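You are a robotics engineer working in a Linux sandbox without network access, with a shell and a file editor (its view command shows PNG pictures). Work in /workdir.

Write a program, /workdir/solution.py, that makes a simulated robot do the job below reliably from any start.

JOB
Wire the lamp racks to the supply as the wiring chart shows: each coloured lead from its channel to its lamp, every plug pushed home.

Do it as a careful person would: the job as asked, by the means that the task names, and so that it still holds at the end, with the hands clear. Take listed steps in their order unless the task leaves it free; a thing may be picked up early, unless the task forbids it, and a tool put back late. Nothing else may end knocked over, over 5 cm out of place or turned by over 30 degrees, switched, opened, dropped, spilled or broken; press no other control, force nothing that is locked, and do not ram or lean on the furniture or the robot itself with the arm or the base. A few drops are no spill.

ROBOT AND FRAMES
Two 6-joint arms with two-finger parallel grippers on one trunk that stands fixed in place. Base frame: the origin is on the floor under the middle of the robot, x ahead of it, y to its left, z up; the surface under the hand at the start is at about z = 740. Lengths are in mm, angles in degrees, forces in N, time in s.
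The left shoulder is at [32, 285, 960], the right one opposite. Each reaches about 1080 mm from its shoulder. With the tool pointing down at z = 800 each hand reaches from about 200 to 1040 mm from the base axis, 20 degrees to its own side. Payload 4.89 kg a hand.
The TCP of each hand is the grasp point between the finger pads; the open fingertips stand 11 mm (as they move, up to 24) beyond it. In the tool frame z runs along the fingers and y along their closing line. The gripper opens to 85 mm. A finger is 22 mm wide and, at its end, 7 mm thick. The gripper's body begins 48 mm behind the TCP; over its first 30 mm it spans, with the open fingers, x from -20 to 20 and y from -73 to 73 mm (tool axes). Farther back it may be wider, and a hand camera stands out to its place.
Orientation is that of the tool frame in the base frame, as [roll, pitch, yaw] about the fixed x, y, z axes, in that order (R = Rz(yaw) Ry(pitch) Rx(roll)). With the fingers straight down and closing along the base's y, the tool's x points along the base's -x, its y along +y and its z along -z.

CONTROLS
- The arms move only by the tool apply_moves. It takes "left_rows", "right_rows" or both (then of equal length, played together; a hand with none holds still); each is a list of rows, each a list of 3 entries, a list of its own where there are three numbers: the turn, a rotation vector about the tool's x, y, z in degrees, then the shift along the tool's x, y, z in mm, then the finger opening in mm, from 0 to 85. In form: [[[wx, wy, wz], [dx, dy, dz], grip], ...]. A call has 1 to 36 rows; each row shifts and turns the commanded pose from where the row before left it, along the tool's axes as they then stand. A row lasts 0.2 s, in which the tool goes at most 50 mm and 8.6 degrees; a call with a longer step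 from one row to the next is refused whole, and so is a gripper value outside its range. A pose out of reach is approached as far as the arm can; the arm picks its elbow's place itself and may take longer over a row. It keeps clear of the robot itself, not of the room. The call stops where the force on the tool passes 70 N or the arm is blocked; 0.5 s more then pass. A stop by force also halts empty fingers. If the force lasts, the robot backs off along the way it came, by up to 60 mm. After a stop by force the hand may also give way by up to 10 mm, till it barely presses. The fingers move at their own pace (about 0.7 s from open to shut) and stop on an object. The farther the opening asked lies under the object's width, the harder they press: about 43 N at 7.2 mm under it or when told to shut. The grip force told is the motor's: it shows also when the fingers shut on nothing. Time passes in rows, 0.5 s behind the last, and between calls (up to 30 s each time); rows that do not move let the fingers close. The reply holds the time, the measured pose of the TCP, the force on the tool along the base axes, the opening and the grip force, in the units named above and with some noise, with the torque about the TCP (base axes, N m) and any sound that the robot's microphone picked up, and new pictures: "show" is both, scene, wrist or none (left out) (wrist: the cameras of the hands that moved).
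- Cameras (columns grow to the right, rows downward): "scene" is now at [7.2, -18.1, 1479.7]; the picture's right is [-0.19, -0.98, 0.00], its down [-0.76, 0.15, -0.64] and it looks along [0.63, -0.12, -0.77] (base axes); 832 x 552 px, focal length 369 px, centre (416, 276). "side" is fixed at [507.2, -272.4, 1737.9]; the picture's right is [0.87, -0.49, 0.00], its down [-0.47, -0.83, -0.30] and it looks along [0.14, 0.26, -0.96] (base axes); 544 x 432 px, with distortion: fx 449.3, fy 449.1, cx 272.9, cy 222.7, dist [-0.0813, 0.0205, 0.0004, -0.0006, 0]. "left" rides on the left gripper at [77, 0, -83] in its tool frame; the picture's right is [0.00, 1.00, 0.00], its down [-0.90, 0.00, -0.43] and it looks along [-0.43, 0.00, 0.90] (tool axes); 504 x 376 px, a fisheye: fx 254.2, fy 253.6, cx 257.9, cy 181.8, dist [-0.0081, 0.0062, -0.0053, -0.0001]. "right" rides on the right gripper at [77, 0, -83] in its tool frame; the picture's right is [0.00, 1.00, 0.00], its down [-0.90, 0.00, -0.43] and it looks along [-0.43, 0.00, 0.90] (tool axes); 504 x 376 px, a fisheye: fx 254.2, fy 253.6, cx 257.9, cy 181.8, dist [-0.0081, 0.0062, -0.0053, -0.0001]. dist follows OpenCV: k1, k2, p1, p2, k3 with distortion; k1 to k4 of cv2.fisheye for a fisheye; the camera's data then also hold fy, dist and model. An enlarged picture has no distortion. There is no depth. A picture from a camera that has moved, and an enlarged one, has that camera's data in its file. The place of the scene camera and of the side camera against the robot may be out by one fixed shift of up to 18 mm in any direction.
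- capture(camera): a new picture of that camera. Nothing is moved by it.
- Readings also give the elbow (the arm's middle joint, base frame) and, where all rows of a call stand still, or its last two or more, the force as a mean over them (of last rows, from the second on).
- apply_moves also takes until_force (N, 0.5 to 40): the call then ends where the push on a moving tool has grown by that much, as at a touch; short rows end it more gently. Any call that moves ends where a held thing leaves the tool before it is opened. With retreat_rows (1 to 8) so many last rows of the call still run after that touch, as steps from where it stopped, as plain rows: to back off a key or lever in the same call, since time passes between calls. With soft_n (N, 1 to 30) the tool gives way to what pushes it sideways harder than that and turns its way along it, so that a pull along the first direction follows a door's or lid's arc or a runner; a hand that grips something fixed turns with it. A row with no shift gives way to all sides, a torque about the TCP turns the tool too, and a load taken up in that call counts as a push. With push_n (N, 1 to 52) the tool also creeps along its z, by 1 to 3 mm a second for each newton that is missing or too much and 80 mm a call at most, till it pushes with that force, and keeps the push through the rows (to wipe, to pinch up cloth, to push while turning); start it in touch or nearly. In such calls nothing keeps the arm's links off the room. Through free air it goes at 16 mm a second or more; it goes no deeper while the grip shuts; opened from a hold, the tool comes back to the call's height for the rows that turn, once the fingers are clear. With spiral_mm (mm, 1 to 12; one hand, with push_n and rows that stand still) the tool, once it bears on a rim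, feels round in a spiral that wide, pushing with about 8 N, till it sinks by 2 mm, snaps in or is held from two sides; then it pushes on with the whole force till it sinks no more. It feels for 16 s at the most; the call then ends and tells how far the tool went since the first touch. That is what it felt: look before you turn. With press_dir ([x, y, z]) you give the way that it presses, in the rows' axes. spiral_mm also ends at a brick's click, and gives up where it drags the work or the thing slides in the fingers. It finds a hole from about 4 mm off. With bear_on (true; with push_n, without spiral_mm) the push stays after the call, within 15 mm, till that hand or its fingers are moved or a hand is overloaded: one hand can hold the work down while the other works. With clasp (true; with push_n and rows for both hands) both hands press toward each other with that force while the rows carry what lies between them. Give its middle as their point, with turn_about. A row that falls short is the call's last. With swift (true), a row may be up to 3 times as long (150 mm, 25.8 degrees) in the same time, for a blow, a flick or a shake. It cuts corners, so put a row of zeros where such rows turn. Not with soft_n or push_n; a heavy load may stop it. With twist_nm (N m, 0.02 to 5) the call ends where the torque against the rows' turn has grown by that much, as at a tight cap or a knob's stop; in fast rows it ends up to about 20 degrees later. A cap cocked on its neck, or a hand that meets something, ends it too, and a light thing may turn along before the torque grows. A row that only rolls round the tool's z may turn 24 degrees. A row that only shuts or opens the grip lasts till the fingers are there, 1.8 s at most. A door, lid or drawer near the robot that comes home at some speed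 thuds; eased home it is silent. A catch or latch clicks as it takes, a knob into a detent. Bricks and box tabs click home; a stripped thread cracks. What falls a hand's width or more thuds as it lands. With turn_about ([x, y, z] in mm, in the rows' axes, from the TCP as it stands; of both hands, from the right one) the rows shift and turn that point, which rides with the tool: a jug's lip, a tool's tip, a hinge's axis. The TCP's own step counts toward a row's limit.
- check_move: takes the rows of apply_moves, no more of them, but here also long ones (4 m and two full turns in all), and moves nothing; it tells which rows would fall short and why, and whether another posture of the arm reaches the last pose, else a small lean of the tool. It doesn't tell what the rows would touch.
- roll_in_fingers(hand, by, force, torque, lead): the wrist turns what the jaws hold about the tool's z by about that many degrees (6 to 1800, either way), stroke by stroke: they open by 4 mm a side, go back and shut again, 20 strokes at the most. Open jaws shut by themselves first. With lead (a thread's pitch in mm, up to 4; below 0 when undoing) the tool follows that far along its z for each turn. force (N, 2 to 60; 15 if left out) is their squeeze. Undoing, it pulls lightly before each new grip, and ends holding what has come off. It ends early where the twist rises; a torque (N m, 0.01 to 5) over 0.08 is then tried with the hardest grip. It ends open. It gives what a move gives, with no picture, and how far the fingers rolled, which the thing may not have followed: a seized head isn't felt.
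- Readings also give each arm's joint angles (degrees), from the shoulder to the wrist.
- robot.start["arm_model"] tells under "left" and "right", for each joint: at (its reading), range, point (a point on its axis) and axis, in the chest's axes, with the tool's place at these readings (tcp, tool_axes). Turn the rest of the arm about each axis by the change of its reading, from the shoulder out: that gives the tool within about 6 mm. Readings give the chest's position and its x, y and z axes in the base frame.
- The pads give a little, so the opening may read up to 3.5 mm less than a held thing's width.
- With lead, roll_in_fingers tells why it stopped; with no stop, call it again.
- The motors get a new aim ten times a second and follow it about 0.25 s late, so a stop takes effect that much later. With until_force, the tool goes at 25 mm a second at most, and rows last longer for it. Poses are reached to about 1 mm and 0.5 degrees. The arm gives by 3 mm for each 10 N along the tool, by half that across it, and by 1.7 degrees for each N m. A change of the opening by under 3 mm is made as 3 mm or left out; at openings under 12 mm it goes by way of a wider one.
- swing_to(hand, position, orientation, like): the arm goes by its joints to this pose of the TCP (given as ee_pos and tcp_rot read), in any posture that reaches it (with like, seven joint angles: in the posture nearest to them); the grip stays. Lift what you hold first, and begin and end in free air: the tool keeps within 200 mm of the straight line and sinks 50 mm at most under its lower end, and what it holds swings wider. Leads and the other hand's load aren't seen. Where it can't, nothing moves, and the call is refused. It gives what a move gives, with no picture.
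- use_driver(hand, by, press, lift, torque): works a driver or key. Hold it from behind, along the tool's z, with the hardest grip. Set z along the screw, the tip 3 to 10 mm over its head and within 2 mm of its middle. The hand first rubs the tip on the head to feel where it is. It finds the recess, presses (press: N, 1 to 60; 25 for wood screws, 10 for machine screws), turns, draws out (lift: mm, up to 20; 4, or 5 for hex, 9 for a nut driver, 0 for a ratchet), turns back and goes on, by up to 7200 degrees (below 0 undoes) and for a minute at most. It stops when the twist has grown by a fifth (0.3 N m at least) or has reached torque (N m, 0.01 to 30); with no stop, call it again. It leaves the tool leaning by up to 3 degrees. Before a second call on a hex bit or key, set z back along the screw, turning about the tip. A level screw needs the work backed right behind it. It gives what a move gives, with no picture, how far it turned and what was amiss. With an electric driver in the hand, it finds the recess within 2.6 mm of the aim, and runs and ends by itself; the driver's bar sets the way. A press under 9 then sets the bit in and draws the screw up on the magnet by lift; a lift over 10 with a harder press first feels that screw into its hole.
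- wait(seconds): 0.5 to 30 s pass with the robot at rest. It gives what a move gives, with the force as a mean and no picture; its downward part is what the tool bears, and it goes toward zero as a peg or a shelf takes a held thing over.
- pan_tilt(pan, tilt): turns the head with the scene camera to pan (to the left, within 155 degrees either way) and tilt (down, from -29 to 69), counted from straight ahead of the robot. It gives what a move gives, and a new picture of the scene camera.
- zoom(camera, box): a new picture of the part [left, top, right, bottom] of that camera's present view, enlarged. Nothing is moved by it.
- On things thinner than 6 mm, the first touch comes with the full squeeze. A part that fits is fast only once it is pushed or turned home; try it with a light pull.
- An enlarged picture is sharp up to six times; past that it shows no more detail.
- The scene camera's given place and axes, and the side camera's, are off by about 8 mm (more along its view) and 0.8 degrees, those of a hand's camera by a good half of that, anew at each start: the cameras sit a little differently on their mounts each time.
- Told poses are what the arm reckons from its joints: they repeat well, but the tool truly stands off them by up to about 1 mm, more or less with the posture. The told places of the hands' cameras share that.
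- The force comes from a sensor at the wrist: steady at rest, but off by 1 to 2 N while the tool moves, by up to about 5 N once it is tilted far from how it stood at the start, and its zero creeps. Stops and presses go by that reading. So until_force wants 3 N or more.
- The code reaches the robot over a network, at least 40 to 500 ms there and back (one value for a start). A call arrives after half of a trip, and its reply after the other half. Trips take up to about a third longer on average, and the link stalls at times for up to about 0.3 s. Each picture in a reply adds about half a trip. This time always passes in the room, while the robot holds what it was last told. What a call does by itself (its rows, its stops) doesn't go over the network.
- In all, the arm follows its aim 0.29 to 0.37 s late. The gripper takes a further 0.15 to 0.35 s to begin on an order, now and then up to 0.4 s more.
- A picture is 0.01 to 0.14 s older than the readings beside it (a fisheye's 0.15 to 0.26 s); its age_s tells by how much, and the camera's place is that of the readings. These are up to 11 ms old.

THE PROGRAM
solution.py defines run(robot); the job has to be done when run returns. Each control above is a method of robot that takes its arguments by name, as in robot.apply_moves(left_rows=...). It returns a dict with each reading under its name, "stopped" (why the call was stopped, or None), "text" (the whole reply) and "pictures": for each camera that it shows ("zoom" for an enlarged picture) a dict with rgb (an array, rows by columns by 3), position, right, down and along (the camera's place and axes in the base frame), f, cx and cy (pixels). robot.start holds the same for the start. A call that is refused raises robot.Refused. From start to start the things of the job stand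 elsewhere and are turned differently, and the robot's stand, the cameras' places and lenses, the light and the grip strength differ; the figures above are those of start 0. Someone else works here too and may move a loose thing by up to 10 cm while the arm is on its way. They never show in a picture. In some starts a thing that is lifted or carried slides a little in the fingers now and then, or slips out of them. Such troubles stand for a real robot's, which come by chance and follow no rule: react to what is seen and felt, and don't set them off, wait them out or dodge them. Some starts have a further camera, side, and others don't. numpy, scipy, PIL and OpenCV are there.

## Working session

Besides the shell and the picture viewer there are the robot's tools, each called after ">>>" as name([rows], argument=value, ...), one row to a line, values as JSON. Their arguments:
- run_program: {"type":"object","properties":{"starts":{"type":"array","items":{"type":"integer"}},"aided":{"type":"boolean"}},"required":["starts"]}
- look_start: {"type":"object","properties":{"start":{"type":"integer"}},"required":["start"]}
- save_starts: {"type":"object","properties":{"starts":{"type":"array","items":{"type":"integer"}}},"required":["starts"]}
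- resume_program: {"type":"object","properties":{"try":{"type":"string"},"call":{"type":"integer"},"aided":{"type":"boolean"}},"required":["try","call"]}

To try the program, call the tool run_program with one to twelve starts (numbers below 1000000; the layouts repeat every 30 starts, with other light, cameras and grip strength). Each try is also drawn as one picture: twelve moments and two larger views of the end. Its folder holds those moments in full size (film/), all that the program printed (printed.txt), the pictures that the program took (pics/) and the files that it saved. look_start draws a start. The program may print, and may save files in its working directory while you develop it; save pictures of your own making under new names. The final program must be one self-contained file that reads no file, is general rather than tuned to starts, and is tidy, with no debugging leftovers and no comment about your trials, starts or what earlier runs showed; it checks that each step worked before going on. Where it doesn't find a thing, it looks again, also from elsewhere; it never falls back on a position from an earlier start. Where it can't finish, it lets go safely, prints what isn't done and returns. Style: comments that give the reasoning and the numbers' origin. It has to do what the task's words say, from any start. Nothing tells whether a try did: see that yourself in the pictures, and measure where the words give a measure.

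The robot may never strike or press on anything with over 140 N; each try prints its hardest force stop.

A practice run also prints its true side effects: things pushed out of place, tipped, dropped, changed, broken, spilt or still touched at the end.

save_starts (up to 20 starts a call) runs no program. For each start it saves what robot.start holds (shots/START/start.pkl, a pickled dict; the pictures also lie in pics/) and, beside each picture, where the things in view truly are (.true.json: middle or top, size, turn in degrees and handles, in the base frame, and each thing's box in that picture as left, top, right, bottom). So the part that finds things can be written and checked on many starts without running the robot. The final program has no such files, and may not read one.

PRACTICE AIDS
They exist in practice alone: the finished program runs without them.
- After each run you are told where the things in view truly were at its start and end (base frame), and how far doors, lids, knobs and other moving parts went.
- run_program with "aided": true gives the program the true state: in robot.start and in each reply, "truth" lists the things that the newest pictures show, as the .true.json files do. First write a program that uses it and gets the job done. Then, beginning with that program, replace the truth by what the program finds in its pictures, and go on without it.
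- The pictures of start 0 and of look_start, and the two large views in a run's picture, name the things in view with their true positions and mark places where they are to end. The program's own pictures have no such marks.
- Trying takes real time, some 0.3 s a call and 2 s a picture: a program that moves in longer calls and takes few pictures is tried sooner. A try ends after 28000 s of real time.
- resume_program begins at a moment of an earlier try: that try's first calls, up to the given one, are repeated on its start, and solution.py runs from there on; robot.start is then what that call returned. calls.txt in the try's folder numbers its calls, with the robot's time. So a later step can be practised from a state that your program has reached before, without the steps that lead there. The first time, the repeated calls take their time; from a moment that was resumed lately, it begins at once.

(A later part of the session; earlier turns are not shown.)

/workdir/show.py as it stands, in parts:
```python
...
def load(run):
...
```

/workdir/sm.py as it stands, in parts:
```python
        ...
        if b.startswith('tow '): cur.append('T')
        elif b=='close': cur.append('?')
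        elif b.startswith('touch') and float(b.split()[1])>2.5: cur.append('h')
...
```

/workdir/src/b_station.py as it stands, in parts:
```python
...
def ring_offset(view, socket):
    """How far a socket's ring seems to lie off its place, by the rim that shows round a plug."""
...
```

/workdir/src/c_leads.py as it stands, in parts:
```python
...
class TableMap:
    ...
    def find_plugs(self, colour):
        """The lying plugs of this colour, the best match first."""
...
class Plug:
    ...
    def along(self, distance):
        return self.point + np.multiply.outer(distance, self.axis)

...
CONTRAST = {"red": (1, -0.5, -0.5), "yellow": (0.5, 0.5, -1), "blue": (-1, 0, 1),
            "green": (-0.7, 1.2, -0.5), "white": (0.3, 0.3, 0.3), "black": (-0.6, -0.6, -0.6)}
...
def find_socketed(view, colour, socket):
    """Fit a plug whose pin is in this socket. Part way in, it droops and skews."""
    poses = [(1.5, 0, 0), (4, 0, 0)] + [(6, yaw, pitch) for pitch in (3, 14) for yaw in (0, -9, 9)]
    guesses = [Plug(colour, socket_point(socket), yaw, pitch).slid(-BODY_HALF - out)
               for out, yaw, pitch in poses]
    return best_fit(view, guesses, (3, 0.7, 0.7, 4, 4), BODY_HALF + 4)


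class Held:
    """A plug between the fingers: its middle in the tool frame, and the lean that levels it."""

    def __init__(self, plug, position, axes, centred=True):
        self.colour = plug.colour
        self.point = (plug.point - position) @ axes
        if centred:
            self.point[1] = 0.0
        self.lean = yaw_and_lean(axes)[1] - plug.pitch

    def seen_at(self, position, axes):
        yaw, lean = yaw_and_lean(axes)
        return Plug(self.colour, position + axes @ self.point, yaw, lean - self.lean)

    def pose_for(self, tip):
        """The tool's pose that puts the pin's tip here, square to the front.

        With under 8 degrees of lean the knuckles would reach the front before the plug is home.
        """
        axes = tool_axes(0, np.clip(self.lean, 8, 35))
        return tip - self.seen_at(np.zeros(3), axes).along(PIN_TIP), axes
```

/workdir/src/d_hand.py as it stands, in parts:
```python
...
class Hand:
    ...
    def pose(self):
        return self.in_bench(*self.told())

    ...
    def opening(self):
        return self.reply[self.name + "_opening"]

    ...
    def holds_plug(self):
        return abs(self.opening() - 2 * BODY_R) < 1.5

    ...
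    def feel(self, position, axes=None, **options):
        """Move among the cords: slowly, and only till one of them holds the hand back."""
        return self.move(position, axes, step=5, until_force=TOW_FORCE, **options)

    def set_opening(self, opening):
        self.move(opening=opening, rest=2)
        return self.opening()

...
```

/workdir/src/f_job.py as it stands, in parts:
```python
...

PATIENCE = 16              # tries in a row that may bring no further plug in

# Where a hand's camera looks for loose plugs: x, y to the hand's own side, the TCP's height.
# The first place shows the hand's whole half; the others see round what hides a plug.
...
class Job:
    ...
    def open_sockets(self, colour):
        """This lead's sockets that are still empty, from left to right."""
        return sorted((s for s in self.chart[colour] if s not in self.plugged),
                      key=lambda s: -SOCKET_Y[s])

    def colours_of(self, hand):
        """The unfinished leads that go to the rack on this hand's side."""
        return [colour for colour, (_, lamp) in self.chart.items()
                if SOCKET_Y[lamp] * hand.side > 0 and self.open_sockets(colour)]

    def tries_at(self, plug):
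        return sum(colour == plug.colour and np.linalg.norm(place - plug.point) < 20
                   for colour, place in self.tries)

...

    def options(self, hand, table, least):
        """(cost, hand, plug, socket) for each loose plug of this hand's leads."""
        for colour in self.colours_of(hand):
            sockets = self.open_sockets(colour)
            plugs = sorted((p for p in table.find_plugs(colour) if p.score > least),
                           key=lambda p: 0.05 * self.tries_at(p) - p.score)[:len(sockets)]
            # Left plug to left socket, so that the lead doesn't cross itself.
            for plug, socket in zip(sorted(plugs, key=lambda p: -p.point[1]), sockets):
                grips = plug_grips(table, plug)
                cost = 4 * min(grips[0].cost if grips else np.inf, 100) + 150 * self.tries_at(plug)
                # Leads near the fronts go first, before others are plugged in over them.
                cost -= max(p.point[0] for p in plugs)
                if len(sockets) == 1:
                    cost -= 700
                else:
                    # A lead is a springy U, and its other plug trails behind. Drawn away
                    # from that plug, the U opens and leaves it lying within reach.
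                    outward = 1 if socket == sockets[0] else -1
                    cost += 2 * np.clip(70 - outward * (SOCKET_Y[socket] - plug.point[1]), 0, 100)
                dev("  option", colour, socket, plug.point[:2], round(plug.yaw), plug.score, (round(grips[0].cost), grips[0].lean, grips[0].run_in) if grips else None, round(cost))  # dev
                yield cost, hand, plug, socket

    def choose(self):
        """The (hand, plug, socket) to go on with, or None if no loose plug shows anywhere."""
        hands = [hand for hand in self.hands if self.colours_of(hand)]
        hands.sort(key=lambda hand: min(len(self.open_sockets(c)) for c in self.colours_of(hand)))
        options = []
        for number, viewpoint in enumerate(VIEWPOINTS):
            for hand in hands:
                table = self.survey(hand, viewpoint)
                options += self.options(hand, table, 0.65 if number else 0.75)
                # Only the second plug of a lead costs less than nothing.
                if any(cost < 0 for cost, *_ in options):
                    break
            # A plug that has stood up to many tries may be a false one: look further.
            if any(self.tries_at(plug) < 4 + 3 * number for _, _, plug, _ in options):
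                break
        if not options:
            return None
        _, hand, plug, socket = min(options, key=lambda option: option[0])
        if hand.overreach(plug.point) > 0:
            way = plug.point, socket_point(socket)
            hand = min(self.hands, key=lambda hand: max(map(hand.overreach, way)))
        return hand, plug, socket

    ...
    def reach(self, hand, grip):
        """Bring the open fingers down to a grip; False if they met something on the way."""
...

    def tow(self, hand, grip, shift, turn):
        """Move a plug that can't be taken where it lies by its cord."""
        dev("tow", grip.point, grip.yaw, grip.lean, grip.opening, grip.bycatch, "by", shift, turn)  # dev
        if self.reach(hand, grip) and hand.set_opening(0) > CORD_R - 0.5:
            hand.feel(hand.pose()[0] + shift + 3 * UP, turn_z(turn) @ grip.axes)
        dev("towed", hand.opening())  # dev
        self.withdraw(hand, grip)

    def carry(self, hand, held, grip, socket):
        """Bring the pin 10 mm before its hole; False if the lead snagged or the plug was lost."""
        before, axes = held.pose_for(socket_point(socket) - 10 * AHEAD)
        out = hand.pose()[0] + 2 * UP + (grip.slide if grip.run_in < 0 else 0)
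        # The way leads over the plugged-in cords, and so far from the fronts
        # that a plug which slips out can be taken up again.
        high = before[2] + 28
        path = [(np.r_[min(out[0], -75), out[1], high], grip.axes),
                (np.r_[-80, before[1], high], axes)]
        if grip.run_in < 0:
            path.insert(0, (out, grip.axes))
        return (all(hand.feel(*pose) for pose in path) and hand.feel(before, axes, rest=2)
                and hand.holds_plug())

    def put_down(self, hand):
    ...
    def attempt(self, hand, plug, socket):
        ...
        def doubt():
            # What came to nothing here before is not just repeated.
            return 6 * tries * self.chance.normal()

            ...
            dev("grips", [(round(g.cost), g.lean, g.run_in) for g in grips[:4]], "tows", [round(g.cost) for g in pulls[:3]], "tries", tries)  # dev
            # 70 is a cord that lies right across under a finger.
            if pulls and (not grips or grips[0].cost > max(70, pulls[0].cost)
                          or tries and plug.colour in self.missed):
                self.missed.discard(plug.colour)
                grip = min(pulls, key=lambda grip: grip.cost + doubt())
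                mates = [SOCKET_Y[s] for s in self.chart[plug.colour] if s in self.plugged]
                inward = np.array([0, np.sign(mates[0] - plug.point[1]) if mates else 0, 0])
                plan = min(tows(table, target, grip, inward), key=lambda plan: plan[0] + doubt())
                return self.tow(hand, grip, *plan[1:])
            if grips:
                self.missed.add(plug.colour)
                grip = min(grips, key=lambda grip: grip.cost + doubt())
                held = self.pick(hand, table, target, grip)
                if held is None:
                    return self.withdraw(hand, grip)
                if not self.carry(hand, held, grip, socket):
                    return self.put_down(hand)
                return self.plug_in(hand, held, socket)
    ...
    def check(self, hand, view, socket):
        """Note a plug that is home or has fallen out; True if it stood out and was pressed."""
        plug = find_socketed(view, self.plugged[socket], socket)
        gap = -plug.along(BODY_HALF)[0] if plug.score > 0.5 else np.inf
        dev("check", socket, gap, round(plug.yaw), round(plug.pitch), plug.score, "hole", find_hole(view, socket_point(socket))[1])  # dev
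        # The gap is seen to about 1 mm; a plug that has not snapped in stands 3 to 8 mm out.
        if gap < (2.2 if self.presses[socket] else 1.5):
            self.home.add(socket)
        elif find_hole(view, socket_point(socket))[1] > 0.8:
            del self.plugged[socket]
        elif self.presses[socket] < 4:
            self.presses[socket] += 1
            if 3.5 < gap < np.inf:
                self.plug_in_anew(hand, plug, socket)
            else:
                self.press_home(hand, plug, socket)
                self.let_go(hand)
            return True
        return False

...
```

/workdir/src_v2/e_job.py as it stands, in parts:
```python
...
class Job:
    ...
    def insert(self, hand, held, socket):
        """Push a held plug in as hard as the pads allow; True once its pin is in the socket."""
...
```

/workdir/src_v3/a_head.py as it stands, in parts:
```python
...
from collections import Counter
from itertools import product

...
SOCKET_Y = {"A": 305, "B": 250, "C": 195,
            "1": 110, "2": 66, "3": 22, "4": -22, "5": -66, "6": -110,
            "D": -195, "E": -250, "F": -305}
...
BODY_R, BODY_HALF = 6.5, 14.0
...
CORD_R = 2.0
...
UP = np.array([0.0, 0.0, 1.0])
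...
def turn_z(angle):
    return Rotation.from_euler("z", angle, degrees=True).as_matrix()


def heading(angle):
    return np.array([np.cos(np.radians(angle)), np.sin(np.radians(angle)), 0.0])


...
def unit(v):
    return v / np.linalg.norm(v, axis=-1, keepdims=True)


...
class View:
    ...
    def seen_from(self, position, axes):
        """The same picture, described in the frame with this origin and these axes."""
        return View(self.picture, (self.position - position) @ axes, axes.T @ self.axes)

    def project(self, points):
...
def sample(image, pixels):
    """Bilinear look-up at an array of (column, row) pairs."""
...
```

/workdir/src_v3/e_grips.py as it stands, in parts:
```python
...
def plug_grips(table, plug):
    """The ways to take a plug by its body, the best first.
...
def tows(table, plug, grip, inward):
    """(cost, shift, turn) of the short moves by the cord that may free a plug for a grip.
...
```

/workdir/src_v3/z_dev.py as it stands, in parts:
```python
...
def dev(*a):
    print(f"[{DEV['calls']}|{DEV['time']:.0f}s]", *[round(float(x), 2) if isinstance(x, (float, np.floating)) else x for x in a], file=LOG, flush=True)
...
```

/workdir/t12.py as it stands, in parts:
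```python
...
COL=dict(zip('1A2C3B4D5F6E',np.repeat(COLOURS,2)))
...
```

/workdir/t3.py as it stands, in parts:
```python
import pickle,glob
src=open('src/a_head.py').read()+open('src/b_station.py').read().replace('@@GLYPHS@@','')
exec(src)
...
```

```bash
cd /workdir && python3 - <<'E'
def sub(f,old,new):
    s=open(f).read(); assert s.count(old)==1,(f,old,s.count(old)); open(f,'w').write(s.replace(old,new))
sub('src/a_head.py','from itertools import product','from itertools import permutations, product')
sub('src/c_leads.py','''class Held:''','''def gap_of(view, plug):
    """How far a socketed plug stands off the front.

    It is read at the shoulder, which shows against the table. At the other end,
    white merges with the ring, and black with the shade in the gap.
    """
    layer = view.rgb.astype(np.float32) @ np.float32(CONTRAST[plug.colour])
    side = unit(np.cross(UP, plug.axis))
    rim = np.array([y * side - np.sqrt(BODY_R ** 2 - y ** 2) * UP for y in (-5.7, -5.2, 5.2, 5.7)])
    slides = np.arange(-3, 3.01, 0.05)
    # The shoulder is rounded, so that its edge shows 0.6 mm ahead of its end.
    inner, outer = (sample(layer, view.project(plug.along(slides + edge)[:, None] + rim))
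                    for edge in 0.6 - BODY_HALF + np.array([0.7, -0.7]))
    drop = (inner - outer).mean(1)
    return -plug.along(BODY_HALF + slides[np.argmax(drop)] * (drop.max() > 20))[0]


class Held:''')
f='src/f_job.py'
sub(f,'''        plug = find_socketed(view, self.plugged[socket], socket)
        gap = -plug.along(BODY_HALF)[0] if plug.score > 0.5 else np.inf
''','''        # Against the ring in the same picture, the arm's own error of 1 mm drops out.
        view = view.seen_from(ring_offset(view, socket), np.eye(3))
        plug = find_socketed(view, self.plugged[socket], socket)
        gap = gap_of(view, plug) if plug.score > 0.5 else np.inf
''')
sub(f,'''        # The gap is seen to about 1 mm; a plug that has not snapped in stands 3 to 8 mm out.
        if gap < (2.2 if self.presses[socket] else 1.5):
''','''        # The gap is seen to 0.3 mm. A tug at the cord can draw a plug part way out without
        # a sound; a plug that its cord skews keeps up to 1 mm however it is pressed.
        if gap < (1.3 if self.presses[socket] else 0.7):
''')
s=open(f).read()
old=s[s.index('    def options(self'):s.index('    def choose(self')]
new='''    def tangle(self, order, loose):
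        """The cost of the hooks to be expected if the leads are plugged in in this order.

        A plug that lies inside an arch and goes to a socket outside it drags the arch
        along by its cord. That matters most where the span leaves the arch no slack.
        """
        cost = 0
        for number, colour in enumerate(order):
            low, high = sorted(SOCKET_Y[socket] for socket in self.chart[colour])
            hooks = sum(plug.colour in order[number + 1:] and plug.point[0] > -ARCH_DEPTH
                        and low < plug.point[1] < high and not low < SOCKET_Y[socket] < high
                        for plug, socket in loose)
            cost += hooks * (100 + 4 * max(high - low - 150, 0))
        return cost

    def options(self, hand, table, least):
        """(cost, hand, plug, socket) for each loose plug of this hand's leads."""
        colours, loose = self.colours_of(hand), []
        for colour in colours:
            sockets = self.open_sockets(colour)
            plugs = sorted((p for p in table.find_plugs(colour) if p.score > least),
                           key=lambda p: 0.05 * self.tries_at(p) - p.score)[:len(sockets)]
            # Left plug to left socket, so that the lead doesn't cross itself.
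            loose += zip(sorted(plugs, key=lambda p: -p.point[1]), sockets)
        for plug, socket in loose:
            grips, sockets = plug_grips(table, plug), self.open_sockets(plug.colour)
            cost = 4 * min(grips[0].cost if grips else np.inf, 100) + 150 * self.tries_at(plug)
            # Leads near the fronts go first, before others are plugged in over them.
            cost -= max(other.point[0] for other, _ in loose if other.colour == plug.colour)
            if len(sockets) == 1:
                cost -= 700
            else:
                # A lead is a springy U, and its other plug trails behind. Drawn away
                # from that plug, the U opens and leaves it lying within reach.
                outward = 1 if socket == sockets[0] else -1
                cost += 2 * np.clip(70 - outward * (SOCKET_Y[socket] - plug.point[1]), 0, 100)
                cost += min(self.tangle(order, loose) for order in permutations(colours)
                            if order[0] == plug.colour)
            dev("  option", plug.colour, socket, plug.point[:2], round(plug.yaw), plug.score, (round(grips[0].cost), grips[0].lean, grips[0].run_in) if grips else None, round(cost))  # dev
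            yield cost, hand, plug, socket

'''
sub(f,old,new)
sub(f,'''PATIENCE = 16              # tries in a row that may bring no further plug in
''','''PATIENCE = 16              # tries in a row that may bring no further plug in
ARCH_DEPTH = 175.0         # how far from the fronts a plugged-in lead comes to lie
''')
sub(f,'''    def tow(self, hand, grip, shift, turn):
        """Move a plug that can't be taken where it lies by its cord."""
        dev("tow", grip.point, grip.yaw, grip.lean, grip.opening, grip.bycatch, "by", shift, turn)  # dev
        if self.reach(hand, grip) and hand.set_opening(0) > CORD_R - 0.5:
            hand.feel(hand.pose()[0] + shift + 3 * UP, turn_z(turn) @ grip.axes)
''','''    def tow(self, hand, grip, shift, turn, aside):
        """Move a plug that can't be taken where it lies by its cord."""
        dev("tow", grip.point, grip.yaw, grip.lean, grip.opening, grip.bycatch, "by", shift, turn, "aside", aside)  # dev
        if (self.reach(hand, grip) and hand.set_opening(0) > CORD_R - 0.5
                and not hand.feel(hand.pose()[0] + shift + 3 * UP, turn_z(turn) @ grip.axes)):
            # A plugged-in cord is caught as well. Between loosened fingers it slides
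            # while the plug is swept aside, and then it springs back alone.
            hand.set_opening(hand.opening() + 4)
            hand.feel(hand.pose()[0] + aside)
            dev("forked")  # dev
''')
sub(f,'''                plan = min(tows(table, target, grip, inward), key=lambda plan: plan[0] + doubt())
                return self.tow(hand, grip, *plan[1:])
''','''                plans = sorted(tows(table, target, grip, inward), key=lambda p: p[0] + doubt())
                aside = next((shift for _, shift, _ in plans
                              if abs(unit(shift) @ heading(grip.yaw)) < 0.3), plans[0][1])
                return self.tow(hand, grip, *plans[0][1:], 35 * unit(aside))
''')
sub(f,'''        path = [(np.r_[min(out[0], -75), out[1], high], grip.axes),
                (np.r_[-80, before[1], high], axes)]
        if grip.run_in < 0:
            path.insert(0, (out, grip.axes))
        return (all(hand.feel(*pose) for pose in path) and hand.feel(before, axes, rest=2)
                and hand.holds_plug())
''','''        lift = [out] * (grip.run_in < 0) + [np.r_[min(out[0], -75), out[1], high]]
        if not all(hand.feel(position, grip.axes) for position in lift):
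            return False
        hand.feel(np.r_[-80, before[1], high], axes)
        # A cord that has hooked another and draws tight here slackens again toward the fronts.
        return (abs(hand.pose()[0][1] - before[1]) < 22 and hand.feel(before, axes, rest=2)
                and hand.holds_plug())
''')
E
sed -i "s/        elif b=='close': cur.append('?')/        elif b=='close': cur.append('?')\n        elif b=='forked': cur.append('K')/" sm.py
cat >> sm.py <<'E'
    g=[(l.split()[2],float(l.split()[3])) for l in L if l.split()[1:2]==['check']]
    print('    gaps first',*[f'{s}:{x:.1f}' for s,x in g[:12] if x>=.5],'| last',*[f'{s}:{x:.1f}' for s,x in g[-12:] if x>=.5],'| n',len(g))
E
cat > t15.py <<'E'
from t12 import *
for run in ('runs/020_start18','runs/020_start9','runs/020_start14'):
    V=[d for d in load(run) if d.get('tag')=='check'][:4]; out=[]
    for d,g in zip(V,("ABC","123","456","DEF")):
        for s in g:
            v=d['view']; v=v.seen_from(ring_offset(v,s),np.eye(3)); out.append(f'{s}{gap_of(v,find_socketed(v,COL[s],s)):+.1f}')
    print(*out)
E
python3 t15.py; python3 build.py; cat t8.py | head -30; python3 t8.py | tail -5
```

```text
A-0.0 B+0.4 C-0.0 1-0.1 2+0.1 3-0.0 4-0.0 5+0.7 6+0.7 D+0.0 E+2.0 F+0.9
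A+0.6 B-0.1 C-0.1 1+1.5 2-0.2 3+0.0 4+0.1 5+0.4 6+0.1 D+0.1 E-0.2 F+0.4
A+0.2 B-0.0 C+1.8 1-0.0 2-0.1 3+0.2 4+0.0 5-0.1 6+0.1 D-0.0 E-0.0 F+0.1
1477 lines
# offline smoke test of the planner on saved close views
import sys,time
exec(open('show.py').read().split("if __name__")[0])
exec(''.join(l for n in('d_hand','e_grips') for l in open(f'src/{n}.py') if not l.rstrip().endswith('# dev')))
for run,calls,pl in(('runs/018_start1',(195,210,225,341,356),'6EF52C4'),('runs/018_start4',(102,117),'A12'),('runs/016_start15',(375,384,394),'AC123456DEF')):
  for d in load(run):
    if d['call'] in calls:
        p=Plug(**d['plug']); area=p.point+corners([-125,50],[-65,65],0)@turn_z(p.yaw).T; t0=time.time()
        t=TableMap(d['view'],*zip(area.min(0)[:2],area.max(0)[:2]),.5,pl)
        g=plug_grips(t,p); c=cord_grips(t,p); w=min(tows(t,p,c[0],np.array([0,1 if 'start1'==run[9:] else -1,0])),key=lambda x:x[0])
        print(d['call'],p.point.round(),round(p.yaw),[(round(x.cost),x.lean,round(np.linalg.norm(x.point-p.point)),x.run_in) for x in g[:2]],[(round(x.cost),x.point[:2].round(),round(x.yaw),x.lean,round(x.opening),x.bycatch) for x in c[:1]],w[1].round(),round(time.time()-t0,2))
102 [-44. 327.   6.] 48 [] [(53, array([-72., 294.]), 22, 0, 28, 119.0)] [-66.  24.   0.] 0.14
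117 [-69. 326.   6.] 50 [(35, 22, 9, 0), (109, 22, 9, -15)] [(47, array([-85., 308.]), 50, 0, 15, 0.0)] [-30.   0.   0.] 0.14
375 [-17. 248.   6.] 46 [] [(66, array([-64., 191.]), 14, 0, 28, 122.0)] [-66.  24.   0.] 0.15
384 [-19. 234.   6.] 39 [] [(60, array([-64., 190.]), 17, 0, 28, 117.0)] [-66.  24.   0.] 0.13
394 [-20. 226.   6.] 31 [] [(58, array([-64., 194.]), 13, 0, 28, 122.0)] [-66.  24.   0.] 0.13
```

```bash
cd /workdir && ls && wc -l src/*.py solution.py
```

```text
ba0.py
base.py
build.py
cal_left.pkl
cal_right.pkl
gaps.pkl
geo.py
glyphs.txt
lg.sh
mont.py
p0.py
p1.py
p2.py
p3.py
pics
reach.py
runs
second.py
shots
show.py
sm.py
solution.py
src
src_v1
src_v2
src_v3
start0
t1.py
t10.py
t11.py
t12.py
t13.py
t14.py
t15.py
t2.py
t3.py
t4.py
t5.py
t6.py
t7.py
t8.py
t9.py
v
   145 src/a_head.py
   183 src/b_station.py
   320 src/c_leads.py
   211 src/d_hand.py
   101 src/e_grips.py
   462 src/f_job.py
    52 src/z_dev.py
  1477 solution.py
  2951 total
```

```bash
cd /workdir && cat src/a_head.py src/b_station.py
```

```text
"""Wire the lamp racks to the supply as the wiring chart shows.

The head camera finds the row of sockets and reads the chart. Each hand then
calibrates its own camera on the sockets' rings. Plug after plug is picked off
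the table, measured in the fingers, lined up with its hole by sight and pushed
until it snaps home. A plug that lies hemmed in is first laid in a free place.

Lengths are in mm, angles in degrees, forces in N. The "bench frame" has its
origin on the table under the middle of the supply's front: x goes into the
front, y to the left along it, z up.
"""
from collections import Counter
from itertools import permutations, product

import cv2
import numpy as np
from scipy.optimize import least_squares, linear_sum_assignment
from scipy.spatial.transform import Rotation

TABLE_Z = 740.0            # given with the job; every grasp feels for it anew

# The apparatus, measured in calibrated close-ups of the hand cameras.
SOCKET_Y = {"A": 305, "B": 250, "C": 195,
            "1": 110, "2": 66, "3": 22, "4": -22, "5": -66, "6": -110,
            "D": -195, "E": -250, "F": -305}
SOCKET_Z = 47.7
RING_R, HOLE_R = 9.0, 3.75
BOX_TOP = 105.0            # the supply is 92 high, the lamps reach a little higher
BOX_END = 345.0            # the racks' outer ends
TABLE_DEPTH = 330.0        # from the fronts to the table's near edge

# A plug along its axis, from the middle of its round body.
BODY_R, BODY_HALF = 6.5, 14.0
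PIN_TIP = 24.0
BOOT_END, BOOT_R = -24.0, (4.15, 2.75)
CORD_R = 2.0
COLOURS = ("red", "yellow", "blue", "green", "white", "black")

# A finger; its tip stands this far beyond the TCP when the gripper is nearly shut.
FINGER_TIP, FINGER_HALF, FINGER_THICK = 23.5, 11.0, 7.5

UP = np.array([0.0, 0.0, 1.0])
AHEAD = np.array([1.0, 0.0, 0.0])


# ---------------------------------------------------------------- geometry

def turn_z(angle):
    return Rotation.from_euler("z", angle, degrees=True).as_matrix()


def heading(angle):
    return np.array([np.cos(np.radians(angle)), np.sin(np.radians(angle)), 0.0])


def wrap(angle):
    return (angle + 180.0) % 360.0 - 180.0


def unit(v):
    return v / np.linalg.norm(v, axis=-1, keepdims=True)


def tool_axes(yaw, lean):
    """Fingers down and leaning ahead by `lean`, the camera on the trailing side."""
    pitch = Rotation.from_euler("y", -lean, degrees=True).as_matrix()
    return turn_z(yaw) @ pitch @ np.diag([-1.0, 1.0, -1.0])


def yaw_and_lean(axes):
    yaw = np.degrees(np.arctan2(-axes[0, 1], axes[1, 1]))
    return yaw, np.degrees(np.arctan2(axes[:, 2] @ heading(yaw), -axes[2, 2]))


class View:
    """A picture with its camera's place and axes (columns: right, down, along)."""

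    def __init__(self, picture, position=None, axes=None):
        self.picture = picture
        self.rgb = np.ascontiguousarray(picture["rgb"])
        if position is None:
            position = picture["position"]
            axes = np.array([picture["right"], picture["down"], picture["along"]]).T
        self.position, self.axes = np.asarray(position, float), np.asarray(axes, float)
        self.focal = np.array([picture["f"], picture.get("fy", picture["f"])], float)
        self.centre = np.array([picture["cx"], picture["cy"]], float)
        self.size = np.array(self.rgb.shape[1::-1], float)

    def seen_from(self, position, axes):
        """The same picture, described in the frame with this origin and these axes."""
        return View(self.picture, (self.position - position) @ axes, axes.T @ self.axes)

    def project(self, points):
        q = (np.asarray(points, float) - self.position) @ self.axes
        if self.picture.get("model") == "fisheye":
            # The lens' further terms move a point by under 2 px, and this
            # model only serves to choose what to enlarge.
            r = np.maximum(np.hypot(q[..., 0], q[..., 1]), 1e-9)
            scale = np.arctan2(r, q[..., 2]) / r
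        else:
            scale = 1.0 / np.maximum(q[..., 2], 1e-6)
        return self.centre + self.focal * q[..., :2] * scale[..., None]

    def hit(self, pixels, axis, value):
        """Where the rays through these pixels meet the plane point[axis] = value."""
        xy = (np.asarray(pixels, float) - self.centre) / self.focal
        rays = np.concatenate([xy, np.ones_like(xy[..., :1])], -1) @ self.axes.T
        reach = (value - self.position[axis]) / rays[..., axis]
        return self.position + rays * reach[..., None]

    def holds(self, pixels, margin=1):
        return np.all((pixels >= margin) & (pixels <= self.size - 1 - margin), axis=-1)

    def box(self, points):
        """The zoom box that takes in these points."""
        uv = self.project(points).reshape(-1, 2)
        low = np.clip(uv.min(0), 0, self.size - 40)
        high = np.clip(uv.max(0), low + 40, self.size)
        return [int(low[0]), int(low[1]), int(high[0]), int(high[1])]


def sample(image, pixels):
    """Bilinear look-up at an array of (column, row) pairs."""
    grid = np.asarray(pixels, np.float32)
    flat = grid.reshape(-1, 2)
    padded = np.zeros((-(-len(flat) // 1000) * 1000, 2), np.float32)
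    padded[:len(flat)] = flat
    values = cv2.remap(image, padded.reshape(-1, 1000, 2), None, cv2.INTER_LINEAR,
                       borderMode=cv2.BORDER_REPLICATE)
    values = values.reshape((-1,) + image.shape[2:])[:len(flat)]
    return values.reshape(grid.shape[:-1] + image.shape[2:])


def grid_of(*axes):
    return np.stack(np.meshgrid(*axes, indexing="ij"), -1).astype(float)


def corners(x, y, z):
    return grid_of(np.atleast_1d(x), np.atleast_1d(y), np.atleast_1d(z)).reshape(-1, 3)


def socket_point(name):
    return np.array([0.0, SOCKET_Y[name], SOCKET_Z])


# ------------------------------------------------------- sockets and chart

def find_rings(view):
    """Middles of the light rings that have a dark hole in their centre."""
    grey = cv2.GaussianBlur(cv2.cvtColor(view.rgb, cv2.COLOR_RGB2GRAY), (0, 0), 0.7)
    found = []
    for level in range(40, 240, 10):
        contours, tree = cv2.findContours((grey > level).astype(np.uint8),
                                          cv2.RETR_CCOMP, cv2.CHAIN_APPROX_NONE)
        for hole, links in zip(contours, [] if tree is None else tree[0]):
            if links[3] < 0 or len(hole) < 8 or not 22 < len(contours[links[3]]) < 600:
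                continue
            rim = contours[links[3]]
            middle, (a, b), angle = cv2.fitEllipse(rim)
            hole_middle, (hole_a, hole_b), _ = cv2.fitEllipse(hole)
            # The hole is 0.42 of the ring across; letters fail this or are not round.
            if (not min(a, b) > 0.3 * max(a, b) or not 0.09 < hole_a * hole_b / (a * b) < 0.34
                    or np.hypot(*np.subtract(middle, hole_middle)) > 0.08 * max(a, b)):
                continue
            along = (rim[:, 0] - middle) @ turn_z(angle)[:2, :2] / [a / 2, b / 2]
            if np.abs(np.hypot(*along.T) - 1).max() * min(a, b) / 2 < 1.0:
                found.append(middle)
    # A true ring shows at several grey levels.
    found, rings = np.reshape(found, (-1, 2)), []
    while len(found):
        same = np.hypot(*(found - found[0]).T) < 4
        if same.sum() >= 2:
            rings.append(np.median(found[same], 0))
        found = found[~same]
    return np.reshape(rings, (-1, 2))


def name_rings(points, tolerance, reach=np.inf):
    """{socket: index of its ring}, from the rings' spacing along the row.

    The fit that takes in most rings wins. Points in the bench frame may also
    give how far off the row can be, and then the nearest fit wins a tie.
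    """
    names, pattern = list(SOCKET_Y), np.array(list(SOCKET_Y.values()), float)
    best, best_score = {}, 0
    for first, second in product(points[:, :2], repeat=2):
        span = first - second
        length = np.hypot(*span)
        if span[1] <= 0.7 * length:
            continue
        # A camera's error along its view scales the row by up to 6 %.
        scales = length / (pattern[:, None] - pattern + 1e-9)
        for i, j in zip(*np.nonzero(np.abs(scales - 1) < 0.08)):
            row = first + np.outer(pattern - pattern[i], span) / (pattern[i] - pattern[j])
            apart = np.linalg.norm(row[:, None] - points[:, :2], axis=2)
            pairs = {names[k]: ring for k, ring in zip(*np.nonzero(apart < tolerance))}
            off = np.hypot(first[0], first[1] - pattern[i]) / reach
            if off < 1 and len(pairs) - off > best_score:
                best, best_score = pairs, len(pairs) - off
    return best


def find_hole(view, guess, reach=5.0):
    """The hole near `guess` on the front's plane, and how well it matches (0 to 1).

    Only the inner part of the ring is matched: the fingers hide the rest.
    """
    step, radius = 0.15, 5.8
    n, m = int((reach + radius) / step), int(radius / step)
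    offsets = grid_of(np.arange(-n, n + 1), np.arange(-n, n + 1)) * step
    plane = guess + np.concatenate([np.zeros_like(offsets[..., :1]), offsets], -1)
    grey = cv2.cvtColor(view.rgb, cv2.COLOR_RGB2GRAY).astype(np.float32)
    patch = sample(grey, view.project(plane))
    r = np.linalg.norm(offsets[n - m:n + m + 1, n - m:n + m + 1], axis=-1)
    ring = np.clip((r - HOLE_R) / 0.6 + 0.5, 0, 1).astype(np.float32)
    match = cv2.matchTemplate(patch, ring, cv2.TM_CCOEFF_NORMED,
                              mask=(r < radius).astype(np.float32))
    match = np.nan_to_num(match, nan=0.0, posinf=0.0, neginf=0.0)
    i, j = np.unravel_index(np.argmax(match), match.shape)
    return plane[i + m, j + m], float(match[i, j])


def ring_offset(view, socket):
    """How far a socket's ring seems to lie off its place, by the rim that shows round a plug."""
    grey = cv2.cvtColor(view.rgb, cv2.COLOR_RGB2GRAY).astype(np.float32)
    angles = np.radians(np.arange(-20, 201, 10))
    spokes = np.stack([0 * angles, np.cos(angles), np.sin(angles)], -1)
    offsets = corners(np.arange(-2.5, 2.51, 0.1), np.arange(-2.4, 2.41, 0.2), 0)
    inner, outer = (sample(grey, view.project(socket_point(socket) + offsets[:, None] + r * spokes))
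                    for r in (RING_R - 0.7, RING_R + 0.7))
    return offsets[np.argmax((inner - outer).mean(1))]


# The shapes of the chart's bold, narrow type, each scaled to fill 7 x 11 cells.
TYPE_SHEET = """
...#### .#####. .#####. ..####. ####### .#####. .#####. ######. .#####. ######. ####### #######
####### ####### ####### ..####. ####### ####### .#####. ####### ####### ####### ####### #######
####### ###.### ###.### ..####. ###.... ###.### .#####. ###.### ###.### ###.### ###.... ####...
..##### ###.### ....### .#####. ######. ###.... .#####. ###.### ###.### ###.### ###.... ####...
..##### ....### ...###. .##.##. ####### ######. .##.##. ######. ###.... ###.### ######. #######
..##### ...###. ...###. .##.##. .##.### ####### .##.##. ######. ###.... ###.### ######. #######
..##### ..###.. ....### ###.##. ....### ###.### ###.### ###.### ###.### ###.### ###.... ####...
..##### .###... ###.### ####### ###.### ###.### ####### ###.### ###.### ###.### ###.... ####...
..##### .###... ###.### ####### ###.### ###.### ####### ###.### ###.### ###.### ###.... ####...
..##### ####### ######. ....##. ####### ####### ###.### ####### ####### ####### ####### ####...
..##### ####### .#####. ....##. .#####. .#####. ###.### ######. .#####. ######. ####### ####...
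"""
GLYPHS = {name: TYPE_SHEET.split()[i::12] for i, name in enumerate("123456ABCDEF")}


def read_glyphs(cuts, names):
    """Name six cut-out glyphs, each name once; None if one fits badly."""
    def vector(cells):
        cells = cv2.GaussianBlur(np.float32(cells), (0, 0), 0.5).ravel()
        return unit(cells - cells.mean())

    shapes = [vector([[c == "#" for c in row] for row in GLYPHS[name]]) for name in names]
    seen = [vector(cv2.resize(np.float32(cut), (7, 11), interpolation=cv2.INTER_AREA))
            for cut in cuts]
    likeness = np.array(seen) @ np.array(shapes).T
    rows, columns = linear_sum_assignment(-likeness)
    return [names[c] for c in columns] if likeness[rows, columns].min() > 0.6 else None


def chart_plane(y, z):
    """The chart leans back behind the supply; this is near enough to square it up."""
    return np.stack([150.0 + 0.3 * z, y, z], -1)


def chart_rows(view):
    """Cut the chart into rows of (icon's colour against the paper, digit, letter)."""
    z, y = np.meshgrid(np.arange(430, 20, -0.5), np.arange(280, -280, -0.5), indexing="ij")
    flat = sample(view.rgb, view.project(chart_plane(y, z))).astype(np.float32)
    paper = cv2.morphologyEx(cv2.blur(flat, (5, 5)), cv2.MORPH_CLOSE, np.ones((71, 71)))
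    tint = flat / np.maximum(paper, 1)
    _, labels, stats, middles = cv2.connectedComponentsWithStats(np.uint8(tint.min(2) < 0.66))
    left, top, width, height, area = stats.T
    # An icon is a flat dumbbell whose area is a sixteenth of its length squared.
    icons = (width > 200) & (width > 4 * height) & (np.abs(16 * area / width ** 2 - 1) < 0.3)
    if icons.sum() < 3:
        return []
    start, length = np.median(left[icons]), np.median(width[icons])
    # Digits and letters stand next to the icons and are a sixth of that length high.
    tall = (np.abs(6 * height / length - 1) < 0.25) & (width < height)
    across, level = (middles[:, 0] - start) / length, top + height / 2
    pairs = [(digit, letter)
             for digit in np.nonzero(tall & (across > -0.27) & (across < -0.05))[0]
             for letter in np.nonzero(tall & (across > 1.05) & (across < 1.3))[0]
             if abs(level[digit] - level[letter]) < 0.11 * length]
    if len(pairs) < 3:
        return []
    # Seen askew, the glyphs lean as their column does.
    slants = [np.polyfit(level[column], (left + width / 2)[column], 1)[0]
              for column in np.transpose(pairs)]

    def cut(i, slant):
        shear = np.array([[1, -slant, slant * level[i]], [0, 1, 0]])
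        glyph = cv2.warpAffine(np.uint8(labels == i), shear, labels.shape[::-1])
        x, y, w, h = cv2.boundingRect(glyph)
        return glyph[y:y + h, x:x + w]

    rows = []
    for pair in pairs:
        blocks = [[start + share * length, np.interp(share, (-0.15, 1.15), level[list(pair)])]
                  for share in (0.08, 0.92)]
        rows.append((sample(cv2.blur(tint, (7, 7)), blocks).mean(0), *map(cut, pair, slants)))
    return rows


# The icons' inks against the paper, in the order of COLOURS.
INKS = np.array([[0.9, 0.27, 0.25], [1.0, 0.92, 0.25], [0.27, 0.47, 0.9],
                 [0.32, 0.72, 0.4], [1.0, 1.0, 1.0], [0.22, 0.22, 0.24]])


def read_chart(view):
    """{colour: (channel, lamp)} from a bench-frame view of the chart; empty if in doubt."""
    rows = chart_rows(view)
    if len(rows) != len(COLOURS):
        return {}
    tints, digits, letters = zip(*rows)
    apart = np.linalg.norm(np.array(tints)[:, None] - INKS, axis=2)
    order, colours = linear_sum_assignment(apart)
    channels, lamps = read_glyphs(digits, "123456"), read_glyphs(letters, "ABCDEF")
    if channels is None or lamps is None or apart[order, colours].max() > 0.45:
        return {}
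    return {COLOURS[c]: pair for c, pair in zip(colours, zip(channels, lamps))}
```

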